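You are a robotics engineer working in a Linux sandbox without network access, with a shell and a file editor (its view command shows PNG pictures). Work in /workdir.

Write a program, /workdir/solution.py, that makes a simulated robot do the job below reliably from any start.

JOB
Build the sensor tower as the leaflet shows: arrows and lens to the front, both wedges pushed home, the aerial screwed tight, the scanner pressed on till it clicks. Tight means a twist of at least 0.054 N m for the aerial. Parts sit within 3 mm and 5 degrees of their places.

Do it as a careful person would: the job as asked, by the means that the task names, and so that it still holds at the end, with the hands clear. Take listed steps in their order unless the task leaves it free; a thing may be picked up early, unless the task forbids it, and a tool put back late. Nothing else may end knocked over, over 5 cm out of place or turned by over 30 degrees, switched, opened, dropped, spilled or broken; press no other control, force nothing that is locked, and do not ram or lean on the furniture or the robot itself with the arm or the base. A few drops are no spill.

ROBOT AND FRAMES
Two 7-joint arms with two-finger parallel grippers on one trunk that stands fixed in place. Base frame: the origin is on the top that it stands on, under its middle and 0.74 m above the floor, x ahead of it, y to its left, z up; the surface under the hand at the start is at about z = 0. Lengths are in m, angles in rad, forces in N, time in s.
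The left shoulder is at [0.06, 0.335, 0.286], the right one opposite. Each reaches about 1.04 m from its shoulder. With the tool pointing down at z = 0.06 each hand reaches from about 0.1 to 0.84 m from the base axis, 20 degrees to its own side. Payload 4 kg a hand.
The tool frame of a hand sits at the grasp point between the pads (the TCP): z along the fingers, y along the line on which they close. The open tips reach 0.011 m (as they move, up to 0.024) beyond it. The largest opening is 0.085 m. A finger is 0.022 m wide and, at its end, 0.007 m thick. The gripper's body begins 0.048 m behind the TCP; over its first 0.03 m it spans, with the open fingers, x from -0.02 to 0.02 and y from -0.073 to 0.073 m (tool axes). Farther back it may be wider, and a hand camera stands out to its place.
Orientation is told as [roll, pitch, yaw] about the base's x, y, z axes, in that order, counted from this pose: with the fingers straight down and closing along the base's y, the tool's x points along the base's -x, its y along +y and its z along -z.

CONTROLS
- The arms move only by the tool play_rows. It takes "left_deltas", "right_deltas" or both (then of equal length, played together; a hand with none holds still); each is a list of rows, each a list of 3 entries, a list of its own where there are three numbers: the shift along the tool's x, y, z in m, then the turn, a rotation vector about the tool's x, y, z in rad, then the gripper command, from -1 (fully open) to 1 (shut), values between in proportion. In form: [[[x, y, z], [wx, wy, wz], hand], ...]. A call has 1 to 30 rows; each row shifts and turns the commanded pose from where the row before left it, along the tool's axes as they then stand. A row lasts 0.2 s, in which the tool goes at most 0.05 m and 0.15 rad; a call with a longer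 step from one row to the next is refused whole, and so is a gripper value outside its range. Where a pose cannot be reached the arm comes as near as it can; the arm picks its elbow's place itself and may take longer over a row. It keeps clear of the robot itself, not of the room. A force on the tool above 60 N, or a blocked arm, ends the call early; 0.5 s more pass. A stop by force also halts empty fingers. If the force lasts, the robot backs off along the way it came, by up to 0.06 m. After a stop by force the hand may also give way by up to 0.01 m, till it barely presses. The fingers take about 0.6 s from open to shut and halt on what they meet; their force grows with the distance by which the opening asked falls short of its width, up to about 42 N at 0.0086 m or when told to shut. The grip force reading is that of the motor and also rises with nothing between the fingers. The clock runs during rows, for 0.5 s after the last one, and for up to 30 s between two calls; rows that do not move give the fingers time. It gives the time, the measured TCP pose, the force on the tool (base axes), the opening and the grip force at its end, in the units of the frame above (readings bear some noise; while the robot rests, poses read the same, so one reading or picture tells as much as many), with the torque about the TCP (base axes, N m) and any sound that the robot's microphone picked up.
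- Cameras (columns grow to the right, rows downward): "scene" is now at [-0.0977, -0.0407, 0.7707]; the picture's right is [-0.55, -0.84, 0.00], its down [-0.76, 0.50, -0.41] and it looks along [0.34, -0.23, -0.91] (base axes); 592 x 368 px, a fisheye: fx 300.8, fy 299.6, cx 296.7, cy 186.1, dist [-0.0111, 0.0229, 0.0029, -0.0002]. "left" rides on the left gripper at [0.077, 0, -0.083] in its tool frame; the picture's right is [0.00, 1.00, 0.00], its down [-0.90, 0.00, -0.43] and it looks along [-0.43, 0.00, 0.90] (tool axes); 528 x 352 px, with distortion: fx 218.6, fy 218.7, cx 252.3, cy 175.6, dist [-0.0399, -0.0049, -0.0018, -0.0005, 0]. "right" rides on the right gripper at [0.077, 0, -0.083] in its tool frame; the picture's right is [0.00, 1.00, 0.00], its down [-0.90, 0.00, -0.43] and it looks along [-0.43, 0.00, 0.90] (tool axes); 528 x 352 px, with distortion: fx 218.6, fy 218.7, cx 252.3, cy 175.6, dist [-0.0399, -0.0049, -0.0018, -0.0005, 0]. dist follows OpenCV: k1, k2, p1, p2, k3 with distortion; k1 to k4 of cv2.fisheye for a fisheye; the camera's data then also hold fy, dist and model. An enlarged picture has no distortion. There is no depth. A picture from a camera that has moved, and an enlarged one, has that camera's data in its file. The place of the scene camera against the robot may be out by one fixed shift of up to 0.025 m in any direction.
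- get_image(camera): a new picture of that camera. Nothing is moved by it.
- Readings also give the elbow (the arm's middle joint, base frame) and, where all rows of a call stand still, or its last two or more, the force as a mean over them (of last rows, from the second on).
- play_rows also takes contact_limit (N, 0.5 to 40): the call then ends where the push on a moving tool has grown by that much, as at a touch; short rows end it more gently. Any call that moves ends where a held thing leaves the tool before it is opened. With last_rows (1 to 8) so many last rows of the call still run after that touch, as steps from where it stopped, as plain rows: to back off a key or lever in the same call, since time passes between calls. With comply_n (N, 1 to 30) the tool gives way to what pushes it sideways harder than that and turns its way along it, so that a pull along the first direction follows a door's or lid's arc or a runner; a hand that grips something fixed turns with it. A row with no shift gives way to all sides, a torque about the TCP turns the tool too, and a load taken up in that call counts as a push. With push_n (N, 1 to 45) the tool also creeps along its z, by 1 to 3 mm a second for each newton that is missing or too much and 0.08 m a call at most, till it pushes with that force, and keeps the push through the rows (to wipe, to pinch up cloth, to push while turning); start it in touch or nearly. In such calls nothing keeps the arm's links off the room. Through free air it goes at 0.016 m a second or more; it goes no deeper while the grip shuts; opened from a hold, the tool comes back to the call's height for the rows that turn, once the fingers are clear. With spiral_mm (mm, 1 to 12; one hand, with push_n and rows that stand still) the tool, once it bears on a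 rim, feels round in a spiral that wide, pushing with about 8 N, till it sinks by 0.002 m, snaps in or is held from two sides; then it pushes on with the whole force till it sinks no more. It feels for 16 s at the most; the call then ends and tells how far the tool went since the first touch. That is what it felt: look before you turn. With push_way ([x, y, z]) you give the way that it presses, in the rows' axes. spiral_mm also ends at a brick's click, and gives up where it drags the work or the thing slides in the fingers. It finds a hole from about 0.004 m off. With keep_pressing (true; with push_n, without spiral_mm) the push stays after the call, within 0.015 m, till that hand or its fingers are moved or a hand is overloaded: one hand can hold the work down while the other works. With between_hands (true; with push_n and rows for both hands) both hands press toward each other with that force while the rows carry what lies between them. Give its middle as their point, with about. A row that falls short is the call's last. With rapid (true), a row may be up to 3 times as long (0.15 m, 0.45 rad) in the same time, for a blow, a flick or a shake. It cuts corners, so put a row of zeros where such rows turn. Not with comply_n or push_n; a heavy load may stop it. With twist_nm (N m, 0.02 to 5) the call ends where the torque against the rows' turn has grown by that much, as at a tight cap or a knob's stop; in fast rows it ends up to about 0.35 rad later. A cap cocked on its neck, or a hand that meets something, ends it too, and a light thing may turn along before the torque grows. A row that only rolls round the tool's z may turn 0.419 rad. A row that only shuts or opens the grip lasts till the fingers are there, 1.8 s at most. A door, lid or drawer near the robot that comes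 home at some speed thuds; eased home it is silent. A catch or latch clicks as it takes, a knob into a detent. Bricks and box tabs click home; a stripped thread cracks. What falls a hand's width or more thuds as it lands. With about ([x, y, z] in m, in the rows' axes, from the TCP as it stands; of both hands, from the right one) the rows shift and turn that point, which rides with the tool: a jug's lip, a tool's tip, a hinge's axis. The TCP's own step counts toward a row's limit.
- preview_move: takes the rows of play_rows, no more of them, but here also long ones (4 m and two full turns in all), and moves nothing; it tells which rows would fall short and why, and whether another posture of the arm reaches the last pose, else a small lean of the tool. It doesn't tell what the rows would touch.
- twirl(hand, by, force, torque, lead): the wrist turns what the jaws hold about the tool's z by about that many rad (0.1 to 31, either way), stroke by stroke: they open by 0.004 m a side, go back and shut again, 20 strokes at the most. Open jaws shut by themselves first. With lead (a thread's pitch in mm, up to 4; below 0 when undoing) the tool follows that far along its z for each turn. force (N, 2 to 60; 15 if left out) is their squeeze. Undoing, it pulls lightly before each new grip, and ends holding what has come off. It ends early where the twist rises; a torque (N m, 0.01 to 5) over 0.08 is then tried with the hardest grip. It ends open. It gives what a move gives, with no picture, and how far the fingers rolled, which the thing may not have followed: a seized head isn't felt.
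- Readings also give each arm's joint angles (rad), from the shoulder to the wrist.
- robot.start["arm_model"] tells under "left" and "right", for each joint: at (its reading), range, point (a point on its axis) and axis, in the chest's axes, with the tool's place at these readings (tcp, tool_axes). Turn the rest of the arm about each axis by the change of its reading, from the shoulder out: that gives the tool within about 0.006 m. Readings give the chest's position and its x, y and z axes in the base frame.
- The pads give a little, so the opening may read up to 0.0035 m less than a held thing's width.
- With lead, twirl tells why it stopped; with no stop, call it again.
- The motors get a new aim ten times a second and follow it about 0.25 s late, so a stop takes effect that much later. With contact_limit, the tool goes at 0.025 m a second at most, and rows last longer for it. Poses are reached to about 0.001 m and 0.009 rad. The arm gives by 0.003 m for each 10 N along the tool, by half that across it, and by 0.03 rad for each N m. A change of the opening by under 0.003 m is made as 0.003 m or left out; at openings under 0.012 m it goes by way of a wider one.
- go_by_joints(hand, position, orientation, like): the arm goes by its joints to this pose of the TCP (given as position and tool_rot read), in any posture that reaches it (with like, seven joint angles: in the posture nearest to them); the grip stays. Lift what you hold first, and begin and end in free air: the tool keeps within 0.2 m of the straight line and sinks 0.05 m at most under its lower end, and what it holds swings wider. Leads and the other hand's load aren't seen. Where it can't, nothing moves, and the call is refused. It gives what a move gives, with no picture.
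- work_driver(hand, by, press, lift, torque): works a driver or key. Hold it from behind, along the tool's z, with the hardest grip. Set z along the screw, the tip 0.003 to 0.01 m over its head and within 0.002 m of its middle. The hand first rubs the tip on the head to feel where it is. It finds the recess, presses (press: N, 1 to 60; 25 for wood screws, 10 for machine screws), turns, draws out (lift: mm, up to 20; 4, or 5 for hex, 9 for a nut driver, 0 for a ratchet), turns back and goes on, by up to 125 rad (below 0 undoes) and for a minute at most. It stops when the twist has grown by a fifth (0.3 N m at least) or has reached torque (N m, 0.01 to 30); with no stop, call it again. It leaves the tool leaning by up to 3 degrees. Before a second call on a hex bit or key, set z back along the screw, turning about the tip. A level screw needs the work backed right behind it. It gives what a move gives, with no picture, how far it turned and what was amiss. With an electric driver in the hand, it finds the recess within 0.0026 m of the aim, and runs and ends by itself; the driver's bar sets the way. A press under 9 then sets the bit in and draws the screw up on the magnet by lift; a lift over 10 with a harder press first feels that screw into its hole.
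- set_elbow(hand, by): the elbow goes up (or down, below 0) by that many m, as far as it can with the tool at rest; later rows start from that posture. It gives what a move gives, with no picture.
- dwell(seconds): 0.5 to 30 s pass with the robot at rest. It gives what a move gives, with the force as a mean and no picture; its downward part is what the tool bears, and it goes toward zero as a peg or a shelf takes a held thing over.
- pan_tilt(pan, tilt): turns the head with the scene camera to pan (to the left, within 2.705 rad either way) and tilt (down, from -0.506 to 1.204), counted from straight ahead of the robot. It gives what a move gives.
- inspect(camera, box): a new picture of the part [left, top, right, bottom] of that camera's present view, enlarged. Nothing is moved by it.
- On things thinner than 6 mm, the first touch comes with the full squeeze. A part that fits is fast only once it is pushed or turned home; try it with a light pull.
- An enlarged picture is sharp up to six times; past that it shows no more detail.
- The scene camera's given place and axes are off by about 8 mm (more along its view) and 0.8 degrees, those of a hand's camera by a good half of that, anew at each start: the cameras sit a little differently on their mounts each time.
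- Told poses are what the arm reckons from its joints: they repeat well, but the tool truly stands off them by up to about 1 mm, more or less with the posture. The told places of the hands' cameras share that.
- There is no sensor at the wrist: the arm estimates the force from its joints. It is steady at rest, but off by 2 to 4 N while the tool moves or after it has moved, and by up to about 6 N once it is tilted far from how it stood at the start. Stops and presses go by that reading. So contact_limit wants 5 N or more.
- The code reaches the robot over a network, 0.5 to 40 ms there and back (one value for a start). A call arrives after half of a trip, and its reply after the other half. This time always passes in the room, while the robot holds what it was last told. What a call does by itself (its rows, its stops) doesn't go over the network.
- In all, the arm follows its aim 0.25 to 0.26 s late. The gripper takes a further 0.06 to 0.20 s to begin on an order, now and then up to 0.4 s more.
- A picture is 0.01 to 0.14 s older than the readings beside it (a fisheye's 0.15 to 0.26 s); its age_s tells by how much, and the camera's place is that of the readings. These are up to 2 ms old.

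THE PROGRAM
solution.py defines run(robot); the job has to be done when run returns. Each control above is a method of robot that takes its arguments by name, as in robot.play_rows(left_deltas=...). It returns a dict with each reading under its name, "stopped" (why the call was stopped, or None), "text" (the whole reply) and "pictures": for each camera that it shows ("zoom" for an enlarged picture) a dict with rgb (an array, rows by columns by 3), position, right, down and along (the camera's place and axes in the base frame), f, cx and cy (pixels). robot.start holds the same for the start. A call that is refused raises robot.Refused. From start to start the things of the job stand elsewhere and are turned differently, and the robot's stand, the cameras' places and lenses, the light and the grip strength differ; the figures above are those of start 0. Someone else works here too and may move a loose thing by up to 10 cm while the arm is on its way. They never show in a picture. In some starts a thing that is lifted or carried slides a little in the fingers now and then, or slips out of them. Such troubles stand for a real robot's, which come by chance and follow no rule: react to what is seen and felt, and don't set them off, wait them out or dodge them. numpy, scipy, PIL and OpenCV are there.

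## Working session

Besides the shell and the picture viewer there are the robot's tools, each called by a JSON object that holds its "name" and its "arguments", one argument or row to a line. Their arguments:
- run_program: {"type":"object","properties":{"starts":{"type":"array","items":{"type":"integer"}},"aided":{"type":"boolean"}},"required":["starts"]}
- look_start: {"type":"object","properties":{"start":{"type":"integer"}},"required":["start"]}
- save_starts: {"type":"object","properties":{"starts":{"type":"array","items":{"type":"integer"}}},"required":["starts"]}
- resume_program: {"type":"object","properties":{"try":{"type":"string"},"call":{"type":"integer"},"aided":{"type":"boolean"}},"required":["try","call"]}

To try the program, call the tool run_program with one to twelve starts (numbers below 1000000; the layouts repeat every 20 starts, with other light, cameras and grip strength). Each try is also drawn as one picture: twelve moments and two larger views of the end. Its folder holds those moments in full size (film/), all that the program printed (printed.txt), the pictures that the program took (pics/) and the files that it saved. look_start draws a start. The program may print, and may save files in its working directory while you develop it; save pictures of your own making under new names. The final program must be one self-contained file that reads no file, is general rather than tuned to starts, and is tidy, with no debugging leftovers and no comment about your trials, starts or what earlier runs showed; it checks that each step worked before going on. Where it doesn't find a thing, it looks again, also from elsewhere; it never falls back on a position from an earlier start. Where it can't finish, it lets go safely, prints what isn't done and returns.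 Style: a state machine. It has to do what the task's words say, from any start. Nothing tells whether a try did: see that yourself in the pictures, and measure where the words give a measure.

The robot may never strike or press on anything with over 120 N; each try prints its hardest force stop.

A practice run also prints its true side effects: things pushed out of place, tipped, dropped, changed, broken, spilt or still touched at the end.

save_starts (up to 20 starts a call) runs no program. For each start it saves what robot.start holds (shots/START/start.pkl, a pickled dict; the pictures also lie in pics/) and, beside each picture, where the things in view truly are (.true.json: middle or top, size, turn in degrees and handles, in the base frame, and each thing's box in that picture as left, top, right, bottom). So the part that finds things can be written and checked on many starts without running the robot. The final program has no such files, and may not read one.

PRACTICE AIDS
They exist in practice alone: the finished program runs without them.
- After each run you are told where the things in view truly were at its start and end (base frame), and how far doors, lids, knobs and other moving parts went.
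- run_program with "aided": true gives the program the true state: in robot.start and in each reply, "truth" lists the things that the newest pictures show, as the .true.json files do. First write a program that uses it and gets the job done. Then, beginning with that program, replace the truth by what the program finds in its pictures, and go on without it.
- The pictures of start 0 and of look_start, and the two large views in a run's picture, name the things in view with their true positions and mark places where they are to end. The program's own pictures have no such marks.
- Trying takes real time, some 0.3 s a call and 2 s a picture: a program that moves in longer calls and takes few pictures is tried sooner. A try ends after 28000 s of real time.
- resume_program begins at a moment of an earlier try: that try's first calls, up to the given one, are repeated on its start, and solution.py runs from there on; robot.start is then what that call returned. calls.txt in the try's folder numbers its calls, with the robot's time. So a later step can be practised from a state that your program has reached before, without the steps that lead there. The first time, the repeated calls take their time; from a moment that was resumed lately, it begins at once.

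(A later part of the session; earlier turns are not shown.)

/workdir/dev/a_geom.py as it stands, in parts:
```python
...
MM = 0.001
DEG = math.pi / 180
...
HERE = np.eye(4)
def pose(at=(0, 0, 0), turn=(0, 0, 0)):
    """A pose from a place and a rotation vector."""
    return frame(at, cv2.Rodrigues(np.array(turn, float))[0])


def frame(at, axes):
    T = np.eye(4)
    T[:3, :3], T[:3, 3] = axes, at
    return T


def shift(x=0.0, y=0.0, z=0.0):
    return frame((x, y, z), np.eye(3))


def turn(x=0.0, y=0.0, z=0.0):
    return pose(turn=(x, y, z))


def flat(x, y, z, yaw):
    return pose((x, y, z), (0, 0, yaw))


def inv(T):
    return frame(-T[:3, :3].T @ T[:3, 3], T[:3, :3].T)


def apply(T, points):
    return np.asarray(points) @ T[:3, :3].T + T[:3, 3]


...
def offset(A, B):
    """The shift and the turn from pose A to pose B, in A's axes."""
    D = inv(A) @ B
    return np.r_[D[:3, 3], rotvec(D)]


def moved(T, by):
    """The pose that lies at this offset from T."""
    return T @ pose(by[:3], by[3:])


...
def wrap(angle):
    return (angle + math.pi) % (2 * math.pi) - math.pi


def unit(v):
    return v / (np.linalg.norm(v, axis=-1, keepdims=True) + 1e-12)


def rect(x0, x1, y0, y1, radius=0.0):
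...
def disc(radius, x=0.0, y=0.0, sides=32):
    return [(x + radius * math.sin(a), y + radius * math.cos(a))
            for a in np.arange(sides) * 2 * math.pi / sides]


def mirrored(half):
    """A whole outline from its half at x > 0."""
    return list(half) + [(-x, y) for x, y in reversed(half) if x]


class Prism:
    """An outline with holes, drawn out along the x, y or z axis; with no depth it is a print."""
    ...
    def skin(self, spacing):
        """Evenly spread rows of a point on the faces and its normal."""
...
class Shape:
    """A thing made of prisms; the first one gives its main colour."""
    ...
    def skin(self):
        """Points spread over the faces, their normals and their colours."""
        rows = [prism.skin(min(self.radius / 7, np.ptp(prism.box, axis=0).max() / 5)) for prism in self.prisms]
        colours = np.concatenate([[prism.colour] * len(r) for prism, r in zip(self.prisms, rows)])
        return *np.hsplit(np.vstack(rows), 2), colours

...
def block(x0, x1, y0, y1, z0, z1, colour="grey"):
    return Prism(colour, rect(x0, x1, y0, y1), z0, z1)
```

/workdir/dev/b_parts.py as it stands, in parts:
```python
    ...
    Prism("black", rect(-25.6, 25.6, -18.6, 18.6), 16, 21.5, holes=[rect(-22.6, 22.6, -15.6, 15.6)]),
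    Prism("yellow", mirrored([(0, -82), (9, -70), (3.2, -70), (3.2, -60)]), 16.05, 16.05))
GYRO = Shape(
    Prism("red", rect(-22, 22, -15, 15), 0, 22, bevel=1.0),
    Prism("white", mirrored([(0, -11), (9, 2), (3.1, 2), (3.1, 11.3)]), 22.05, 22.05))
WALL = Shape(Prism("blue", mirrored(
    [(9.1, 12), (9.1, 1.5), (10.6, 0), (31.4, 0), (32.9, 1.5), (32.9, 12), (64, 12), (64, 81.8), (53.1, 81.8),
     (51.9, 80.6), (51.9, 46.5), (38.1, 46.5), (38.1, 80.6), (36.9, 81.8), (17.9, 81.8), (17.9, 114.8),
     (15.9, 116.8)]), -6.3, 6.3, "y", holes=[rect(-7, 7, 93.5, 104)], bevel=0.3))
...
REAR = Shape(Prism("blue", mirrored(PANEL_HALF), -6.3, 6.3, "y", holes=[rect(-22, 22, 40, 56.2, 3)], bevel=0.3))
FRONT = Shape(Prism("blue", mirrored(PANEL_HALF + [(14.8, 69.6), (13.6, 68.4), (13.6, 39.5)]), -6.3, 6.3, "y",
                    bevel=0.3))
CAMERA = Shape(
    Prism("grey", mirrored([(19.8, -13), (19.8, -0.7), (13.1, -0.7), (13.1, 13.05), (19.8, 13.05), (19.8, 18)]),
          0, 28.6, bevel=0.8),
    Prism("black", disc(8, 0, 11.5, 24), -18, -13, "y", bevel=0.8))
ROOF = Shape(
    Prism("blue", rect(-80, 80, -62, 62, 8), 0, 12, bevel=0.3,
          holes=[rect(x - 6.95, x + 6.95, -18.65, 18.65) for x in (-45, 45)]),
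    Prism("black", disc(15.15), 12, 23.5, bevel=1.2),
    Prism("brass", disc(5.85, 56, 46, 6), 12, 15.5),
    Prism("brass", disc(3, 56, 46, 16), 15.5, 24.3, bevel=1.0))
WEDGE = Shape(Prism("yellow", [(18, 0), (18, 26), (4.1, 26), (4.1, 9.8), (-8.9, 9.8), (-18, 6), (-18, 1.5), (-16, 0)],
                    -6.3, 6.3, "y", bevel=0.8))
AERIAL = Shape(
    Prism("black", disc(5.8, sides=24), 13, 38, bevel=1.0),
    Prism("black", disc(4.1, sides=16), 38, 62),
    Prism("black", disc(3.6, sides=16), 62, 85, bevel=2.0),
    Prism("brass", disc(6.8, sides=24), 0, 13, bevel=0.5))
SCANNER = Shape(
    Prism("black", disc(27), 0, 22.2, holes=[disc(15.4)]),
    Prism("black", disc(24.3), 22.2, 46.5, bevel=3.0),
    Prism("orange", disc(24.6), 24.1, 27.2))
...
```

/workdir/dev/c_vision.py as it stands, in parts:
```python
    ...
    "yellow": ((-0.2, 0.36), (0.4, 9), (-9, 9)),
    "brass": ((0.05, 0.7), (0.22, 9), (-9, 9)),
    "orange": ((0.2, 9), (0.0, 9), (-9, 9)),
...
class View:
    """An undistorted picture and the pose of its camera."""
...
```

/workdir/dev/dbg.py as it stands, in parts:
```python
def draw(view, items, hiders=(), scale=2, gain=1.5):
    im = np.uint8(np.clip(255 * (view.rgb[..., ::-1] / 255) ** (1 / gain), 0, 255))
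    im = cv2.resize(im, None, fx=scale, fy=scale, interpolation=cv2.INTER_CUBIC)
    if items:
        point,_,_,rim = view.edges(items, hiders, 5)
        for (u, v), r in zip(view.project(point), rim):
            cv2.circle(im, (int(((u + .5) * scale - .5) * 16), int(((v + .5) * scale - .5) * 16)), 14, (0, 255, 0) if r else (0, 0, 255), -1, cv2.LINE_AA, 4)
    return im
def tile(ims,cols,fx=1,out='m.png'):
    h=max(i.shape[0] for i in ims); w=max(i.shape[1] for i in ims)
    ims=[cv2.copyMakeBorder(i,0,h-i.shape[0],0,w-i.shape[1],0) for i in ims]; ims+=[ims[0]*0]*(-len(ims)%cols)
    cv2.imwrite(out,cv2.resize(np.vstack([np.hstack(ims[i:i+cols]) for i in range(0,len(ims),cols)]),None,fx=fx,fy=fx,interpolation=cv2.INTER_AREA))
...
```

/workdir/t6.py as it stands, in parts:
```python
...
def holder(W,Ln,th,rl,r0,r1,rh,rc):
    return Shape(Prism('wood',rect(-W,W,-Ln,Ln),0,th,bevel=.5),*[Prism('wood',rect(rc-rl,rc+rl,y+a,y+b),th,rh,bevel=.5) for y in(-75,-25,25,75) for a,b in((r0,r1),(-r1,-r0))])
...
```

View /workdir/m.png

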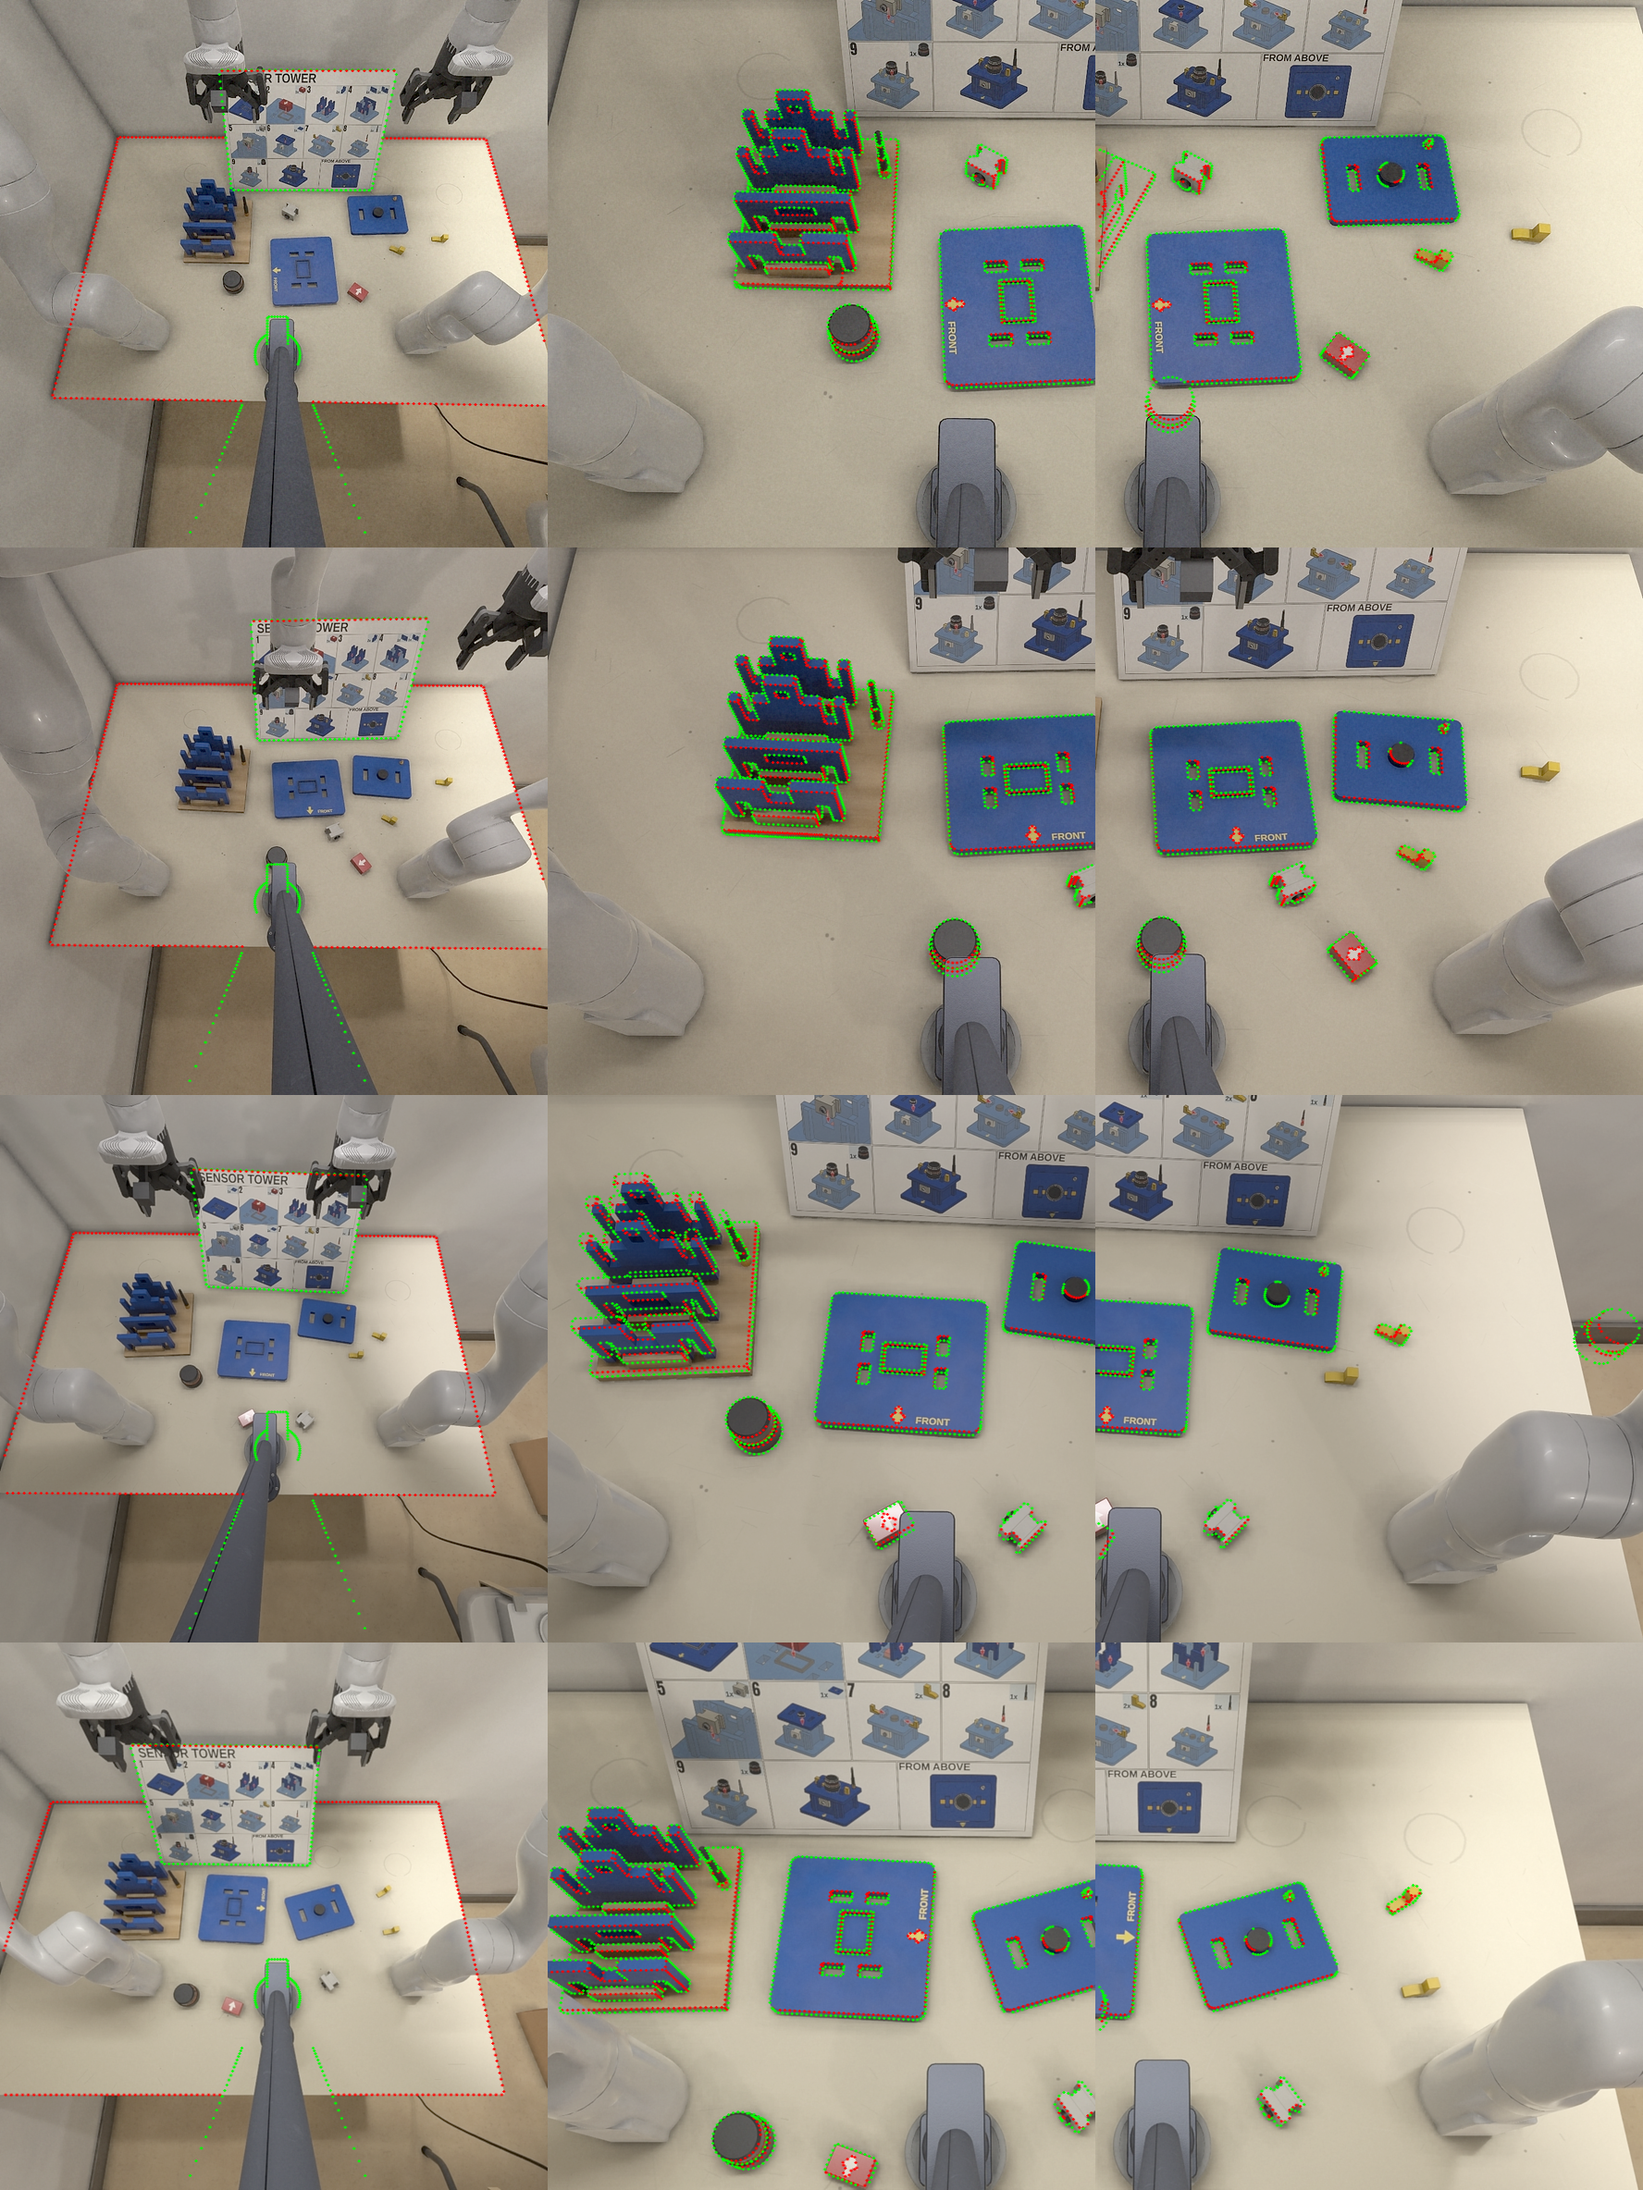

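```bash
cd /workdir && python3 - <<'E'
import re
s=open('dev/b_parts.py').read()
s=s.replace('Prism("yellow", mirrored([(0, -82)','Prism("cream", mirrored([(0, -82)')
s+='''

def protrusion(gap):
    """How far the fingertips reach beyond the TCP at this opening."""
    return math.sqrt(0.05715 ** 2 - (gap / 2 - 0.0055) ** 2) - 0.0325


DOWN = frame((0, 0, 0), np.diag([-1.0, 1.0, -1.0]))


class Grip:
    """A way to hold a part: the middle of the pads' touch (mm), the width between them, how far the
    fingertips go beyond that middle, and the turn and lean of the tool about it."""

    def __init__(self, at, width, depth, yaw, lean, cost):
        self.width, self.cost = width * MM, cost + 3 * abs(lean) + 0.5 * bool(lean)
        self.touch = np.array(at) * MM
        self.T = flat(*self.touch, yaw) @ turn(y=lean) @ DOWN @ shift(z=depth * MM - protrusion(self.width))


def grips(at, width, depth, yaws=(0, 180), leans=(0, 12, -12, 24, -24, 36, -36), cost=0.0):
    return [Grip(at, width, depth, yaw * DEG, lean * DEG, cost) for yaw in yaws for lean in leans]


ROUND = range(0, 360, 15)


class Kind:
    """What is the same for all parts of one kind. `turns` are the yaws at which it looks the same, `entries`
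    the distances from its seat at which it meets what takes it, and `way` its way in, in its own axes."""

    def __init__(self, shape, holds, entries, turns=(0,), way=(0, 0, -1)):
        self.shape, self.grips, self.way = shape, holds, np.array(way, float)
        self.entries, self.turns = np.array(entries) * MM, [turn(z=yaw * DEG) for yaw in turns]
        self.round = len(turns) > 2


KINDS = {
    "gyro": Kind(GYRO, grips((0, 0, 16), 30, 6.5) + grips((0, 0, 16), 44, 6.5, (90, 270)), [5.5]),
    "wall": Kind(WALL, grips((0, 0, 107), 12.6, 14), [12], (0, 180)),
    "rear panel": Kind(REAR, grips((0, 0, 60), 12.6, 18), [70, 34.5], (0, 180)),
    "front panel": Kind(FRONT, grips((0, 0, 33), 12.6, 7.5, leans=[0])
                        + grips((24, 0, 58), 12.6, 11, cost=0.7) + grips((-24, 0, 58), 12.6, 11, cost=0.7),
                        [70, 34.5], (0, 180)),
    "camera": Kind(CAMERA, grips((0, 2.5, 25), 31, 4), [30]),
    "roof": Kind(ROOF, grips((0, 0, 19), 30.3, 5.3, ROUND, [0]), [35]),
    "wedge": Kind(WEDGE, grips((16.5, 0, 16), 12.6, 9), [22.1], way=(-1, 0, 0)),
    "aerial": Kind(AERIAL, grips((0, 0, 32), 11.6, 7, [0], [0]), [8.8], ROUND),
    "scanner": Kind(SCANNER, grips((0, 0, 37), 48.6, 8, (0, 180)), [11.5], ROUND),
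}

# The leaflet's steps in their order: name, kind, place on the base, what takes it, place on the holder.
STEPS = [
    ("gyro module", "gyro", shift(z=0.016), ["base"], None),
    ("left wall", "wall", flat(-0.045, 0, 0.004, 90 * DEG), ["base"], shift(-0.015, 0.075, 0.012)),
    ("right wall", "wall", flat(0.045, 0, 0.004, 90 * DEG), ["base"], shift(-0.015, 0.025, 0.012)),
    ("rear panel", "rear panel", shift(0, 0.045, 0.016), ["left wall", "right wall"], shift(-0.015, -0.025, 0.012)),
    ("front panel", "front panel", shift(0, -0.045, 0.016), ["left wall", "right wall"],
     shift(-0.015, -0.075, 0.012)),
    ("camera", "camera", shift(0, -0.0512, 0.0555), ["front panel"], None),
    ("roof", "roof", shift(z=0.0858), ["left wall", "right wall"], None),
    ("left wedge", "wedge", flat(-0.0472, 0, 0.0978, 180 * DEG), ["left wall"], None),
    ("right wedge", "wedge", flat(0.0472, 0, 0.0978, 0), ["right wall"], None),
    ("aerial", "aerial", shift(0.056, 0.046, 0.1013), ["roof"], shift(0.077, 0.05, 0.012)),
    ("scanner", "scanner", shift(z=0.0978), ["roof"], None),
]
'''
open('dev/b_parts.py','w').write(s)
s=open('dev/c_vision.py').read()
s=s.replace('''    "brass":''','''    "cream": ((-0.15, 0.3), (-0.05, 9), (-0.9, 9)),
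    "brass":''')
open('dev/c_vision.py','w').write(s)
s=open('dev/a_geom.py').read()
s=s.replace('''        rows = [prism.skin(min(self.radius / 7, np.ptp(prism.box, axis=0).max() / 5)) for prism in self.prisms]
''','''        rows = [prism.skin(min(self.radius / 7, np.ptp(prism.box, axis=0).max() / (5 if prism.solid else 12)))
                for prism in self.prisms]
''')
open('dev/a_geom.py','w').write(s)
E
cat > dev/d_arm.py <<'E'


# ---------------------------------------------------------------- the robot

FULL_GAP = 0.085
LENS = frame((0.077, 0, -0.083), turn(y=-25.48 * DEG)[:3, :3] @ turn(z=90 * DEG)[:3, :3])
COLUMN = Shape(Prism("grey", disc(53), 0, 45), block(-70, 72, -23, 23, 45, 112),
               Prism("grey", [(12, 110), (-40, 110), (-200, 720), (-150, 720)], -23, 23, "y"))
STANDS = Shape(*(Prism("grey", disc(52, 60, y, 12), 0, 350) for y in (-330, 330)))
# Balls (x, y, z, radius) round the gripper's body, its cameras and the wrist, in the tool frame.
HAND_BALLS = MM * np.array(
    [(0, y, -68, 21) for y in (-20, 0, 20)] + [(0, 0, z, 42) for z in (-112, -135)]
    + [(0, 0, z, 47) for z in range(-160, -300, -27)] + [(82, y, -98, 23) for y in (-8, 8)]
    + [(50, 0, -105, 20), (-42, 0, -100, 23)] + [(62, y, -154, 24) for y in (-28, 0, 28)], float)


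@functools.lru_cache(None)
def fingers(gap_mm):
    """Both fingers at this opening, in the tool frame."""
    y, tip = gap_mm / 2, protrusion(gap_mm * MM) / MM
    outlines = [
        (rect(y, y + 7, tip - 37.5, tip), 11),
        (rect(y + 7, y + 13, tip - 37.5, tip - 6.5), 7.5),
        ([(y + 2, tip - 37.5), (y + 14, tip - 37.5), (y + 32, tip - 47), (max(y + 32, 62), -58), (68, -90),
          (8, -90), (8, -72)], 19)]
    return Shape(*(Prism("black", [(side * a, b) for a, b in outline], -half, half, "x")
                   for outline, half in outlines for side in (-1, 1)))


def hand_at(T, gap):
    return [(fingers(round(gap / MM)), T)]


class Chain:
    """The kinematics of one arm, for many postures at once."""

    UPPER, FORE, WRIST = 0.4208, 0.3143, 0.3095
    MARGINS = np.array([0.1, 0.1, 0.1, 0.04, 0.1, 0.08, 0.2])

    def __init__(self, model, chest):
        self.zero, self.limits = np.array(model["at"]), np.array(model["range"]).T
        self.points, self.axes = apply(chest, model["point"]), unit(np.array(model["axis"]) @ chest[:3, :3].T)
        self.tool = chest @ frame(model["tcp"], Rotation.from_matrix(np.array(model["tool_axes"]).T).as_matrix())

    def forward(self, q):
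        """The tool's poses, and a point on each joint's axis with that axis."""
        R, t = np.tile(np.eye(3), (len(q), 1, 1)), np.zeros((len(q), 3))
        points, axes = [], []
        for point, axis, angle in zip(self.points, self.axes, (q - self.zero).T):
            points.append(R @ point + t)
            axes.append(R @ axis)
            R = R @ Rotation.from_rotvec(angle[:, None] * axis).as_matrix()
            t = points[-1] - R @ point
        T = np.tile(HERE, (len(q), 1, 1))
        T[:, :3, :3], T[:, :3, 3] = R, t
        return T @ self.tool, np.stack(points, 1), np.stack(axes, 1)

    def inverse(self, goals, swivel=0.0):
        """Elbow-up postures for these poses with the upper arm rolled by `swivel`, and which are reached."""
        goals = np.array(goals)
        wrist = goals[:, :3, 3] - self.WRIST * goals[:, :3, 2] - self.points[1]
        span = np.clip(np.linalg.norm(wrist, axis=1), 0.15, 0.73)
        q = np.zeros((len(goals), 7))
        q[:, 0] = np.arctan2(wrist[:, 1], wrist[:, 0]) * self.axes[0, 2]
        q[:, 1] = (np.arctan2(np.hypot(wrist[:, 0], wrist[:, 1]), wrist[:, 2])
                   - np.arccos((self.UPPER ** 2 + span ** 2 - self.FORE ** 2) / (2 * self.UPPER * span)))
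        q[:, 2] = swivel
        q[:, 3] = np.arccos((span ** 2 - self.UPPER ** 2 - self.FORE ** 2) / (2 * self.UPPER * self.FORE))
        q[:, 5] = math.pi - q[:, 1] - q[:, 3]
        T, _, axes = self.forward(q)
        q[:, 6] = np.arctan2((np.cross(T[:, :3, 0], goals[:, :3, 0]) * axes[:, 6]).sum(1),
                             (T[:, :3, 0] * goals[:, :3, 0]).sum(1))
        free = [0, 1, 3, 4, 5, 6]
        for _ in range(14):
            T, points, axes = self.forward(q)
            twist = Rotation.from_matrix(goals[:, :3, :3] @ T[:, :3, :3].transpose(0, 2, 1)).as_rotvec()
            error = np.c_[goals[:, :3, 3] - T[:, :3, 3], 0.3 * twist]
            if np.abs(error).max() < 1e-4:
                break
            J = np.concatenate([np.cross(axes, T[:, None, :3, 3] - points), 0.3 * axes], axis=2)[:, free]
            step = np.linalg.solve(J @ J.transpose(0, 2, 1) + 1e-5 * np.eye(6), J @ error[..., None])[..., 0]
            q[:, free] += step * np.minimum(1, 0.5 / (np.abs(step).max(1, keepdims=True) + 1e-9))
        q = wrap(q)
        inside = np.all((q > self.limits[0] + self.MARGINS) & (q < self.limits[1] - self.MARGINS), axis=1)
        return q, inside & (np.abs(error).max(1) < 1e-3)

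    def links(self, q):
        """Balls round the upper arm and the forearm."""
        points = self.forward(q)[1]
        centres = np.vstack([np.linspace(points[:, a], points[:, b], 8)[2 if a == 1 else 1:].reshape(-1, 3)
                             for a, b in ((1, 3), (3, 5))])
        return np.c_[centres, np.full(len(centres), 0.06)]


class Arm:
    """One arm with its gripper and camera. `aim` is the pose that it was last told to take."""

    SWIVELS = (0.0, 0.5, -0.5)
    PARKED = np.array([0.0, -0.45, 0.0, 1.75, 0.0, 0.9, 0.0])

    def __init__(self, link, name):
        self.link, self.name = link, name
        start = link.robot.start
        self.chain = Chain(start["arm_model"][name], frame(start["chest position"], np.array(start["chest axes"]).T))
        self.aim, self.mount = self.T, HERE
        self.grip = 1.0 if self.reading("grip_force") > 5 else 1 - 2 * min(self.gap / FULL_GAP, 1)

    def reading(self, key):
        return np.array(self.link.reply[f"{self.name}_{key}"])

    @property
    def T(self):
        axes = Rotation.from_euler("xyz", self.reading("tool_rot")).as_matrix()
        return frame(self.reading("position"), axes) @ DOWN

    @property
    def q(self):
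        return self.reading("joint angles")

    @property
    def gap(self):
        return float(self.reading("finger_gap"))

    @property
    def force(self):
        return self.reading("ft_force")

    def play(self, rows, **options):
        """Plays rows of (offset, grip); true if they all ran."""
        rows = [[list(map(float, by[:3])), list(map(float, by[3:])), float(grip)] for by, grip in rows]
        for first in range(0, len(rows), 30):
            reply = self.link.call("play_rows", **{self.name + "_deltas": rows[first:first + 30]}, **options)
            if reply["stopped"] or {"push_n", "comply_n"} & set(options):
                self.aim = self.T
                return not reply["stopped"]
        return True

    def glide(self, *legs, rest=0, **options):
        """Goes in straight lines; each leg is a pose and the step to take towards it in a row."""
        rows = []
        for goal, step in legs:
            start, whole = self.aim, offset(self.aim, goal)
            count = math.ceil(max(np.linalg.norm(whole[:3]) / step, np.linalg.norm(whole[3:]) / (3 * step), 1e-9))
            for k in range(count):
                following = moved(start, whole * (k + 1) / count)
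                rows.append((offset(self.aim, following), self.grip))
                self.aim = following
        return self.play(rows + [(np.zeros(6), self.grip)] * rest, **options)

    def stand(self, rows, **options):
        return self.play([(np.zeros(6), self.grip)] * rows, **options)

    def set_gap(self, gap):
        self.grip = 1 - 2 * min(gap / FULL_GAP, 1)
        self.stand(1)

    def swing(self, q):
        """Goes by the joints to this posture; true if it got there."""
        goal = self.chain.forward(q[None])[0][0]
        angles = Rotation.from_matrix((goal @ DOWN)[:3, :3]).as_euler("xyz")
        reply = self.link.call("go_by_joints", hand=self.name, position=goal[:3, 3].tolist(),
                               orientation=angles.tolist(), like=q.tolist())
        self.aim = self.T if reply["stopped"] else goal
        return not reply["stopped"]

    def look(self, points=None):
        """A picture from the hand, enlarged on these points."""
        return self.link.enlarge(self.name, self.T @ LENS @ self.mount, self.mount, points)


class Link:
    """The calls to the robot, with its last readings and what was heard."""

    def __init__(self, robot):
        self.robot, self.reply, self.heard = robot, robot.start, ""
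        self.lenses = {name: (p["f"], np.array([p["cx"], p["cy"]]), np.array(p["rgb"].shape[1::-1]))
                       for name, p in robot.start["pictures"].items()}

    def call(self, control, **arguments):
        self.reply = getattr(self.robot, control)(**arguments)
        self.heard += str(self.reply.get("sound") or "")
        trace_call(self, control, arguments)  #DBG
        return self.reply

    def enlarge(self, camera, T, mount, points):
        """An undistorted picture round these points from the camera at T; with none, of all that it sees."""
        f, centre, size = self.lenses[camera]
        middle, half = size / 2, size / 2
        if points is not None:
            local = apply(inv(T), points)
            uv = local[:, :2] / np.maximum(local[:, 2:], 0.02)
            if camera == "scene":
                radius = np.linalg.norm(uv, axis=1, keepdims=True) + 1e-9
                uv *= np.arctan(radius) / radius
            uv = np.clip(centre + f * uv, 0, size)
            middle = (uv.max(0) + uv.min(0)) / 2
            shape = np.ones(2) if camera == "scene" else size / size[1]
            half = np.minimum(shape * max(28, (np.ptp(uv, axis=0) / shape).max() / 2 + 6), size / 2)
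            middle = np.clip(middle, half, size - half)
        box = np.r_[middle - half, middle + half].round().astype(int).tolist()
        view = View(self.robot.inspect(camera=camera, box=box)["pictures"]["zoom"], mount)
        trace_view(self, camera, view)  #DBG
        return view
E
cat > t8.py <<'E'
import pickle,json,time
for f in ['hdr','a_geom','b_parts','c_vision','d_arm','dbg']: exec(open(f'dev/{f}.py').read())
st=pickle.load(open('shots/0/start.pkl','rb'))
class R: start=st
link=Link(R); arms={h:Arm(link,h) for h in('left','right')}
for h,a in arms.items():
    p=st['pictures'][h]; v=View(p); print(O6(a.T@LENS,v.T),O6(a.T,a.chain.forward(a.q[None])[0][0]))
    T,P,A=a.chain.forward(a.PARKED[None]); print(P6(T[0]),P[0]); print(a.chain.inverse(T))
t=time.time(); G=[flat(.3,0,.1,y)@turn(y=l)@DOWN for y in np.arange(24)*15*DEG for l in (0,.3,-.6)]*10
q,ok=a.chain.inverse(G); print(time.time()-t,ok.mean(),len(fingers(30).wire))
t=time.time(); q,ok=a.chain.inverse(G[:1]); print(time.time()-t,q)
l6=pickle.load(open('runs/006_start0/log.pkl','rb')); l7=pickle.load(open('runs/007_start0/log.pkl','rb'))
c=pickle.load(open('cal0.pkl','rb')); FIX={'right':pose(c[4:7],c[7:10]),'left':pose(c[10:13],c[13:16])}
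ims=[]
for e in [e for e in l6 if e['tag'] in('grip',)][:4]+[e for e in l6+l7 if e['tag'].endswith('held')][:5]:
    link.reply=e['read']; v=View(e['pic'],FIX[e['cam']])
    ims.append(draw(v,sum([hand_at(a.T,a.gap) for a in arms.values() if (a.name==e['cam'])==e['tag'].endswith('held')],[])))
tile(ims,3,.6)
E
python3 t8.py; grep -rn -i "sound\|heard" runs/*/printed.txt | head -3
```

```text
[-0.15  0.36  0.17  0.   -0.09 -0.  ] [ 0.45  0.3   0.48 -0.01  0.14 -0.05]
[ 430.1  328.5  566.7 -180.   -53.9   -0. ] [[ 0.06  0.33  0.16]
 [ 0.06  0.34  0.29]
 [-0.03  0.34  0.48]
 [-0.12  0.34  0.66]
 [ 0.08  0.33  0.72]
 [ 0.18  0.33  0.75]
 [ 0.32  0.33  0.65]]
(array([[ 0.  , -0.45,  0.  ,  1.75,  0.  ,  0.9 , -0.  ]]), array([ True]))
[ 0.4  -0.63  0.3   0.02 -0.08  0.07] [ 0.3   0.82  0.02 -0.05  0.07  0.02]
[ 430.  -328.7  566.7  180.   -53.9   -0. ] [[ 0.06 -0.33  0.16]
 [ 0.06 -0.34  0.29]
 [-0.03 -0.34  0.48]
 [-0.12 -0.34  0.66]
 [ 0.08 -0.33  0.72]
 [ 0.18 -0.33  0.75]
 [ 0.32 -0.33  0.65]]
(array([[ 0.  , -0.45,  0.  ,  1.75,  0.  ,  0.9 , -0.  ]]), array([ True]))
0.035166025161743164 0.8888888888888888 358
0.0009429454803466797 [[ 0.94  0.52  0.    1.93 -0.    0.69  2.2 ]]
```

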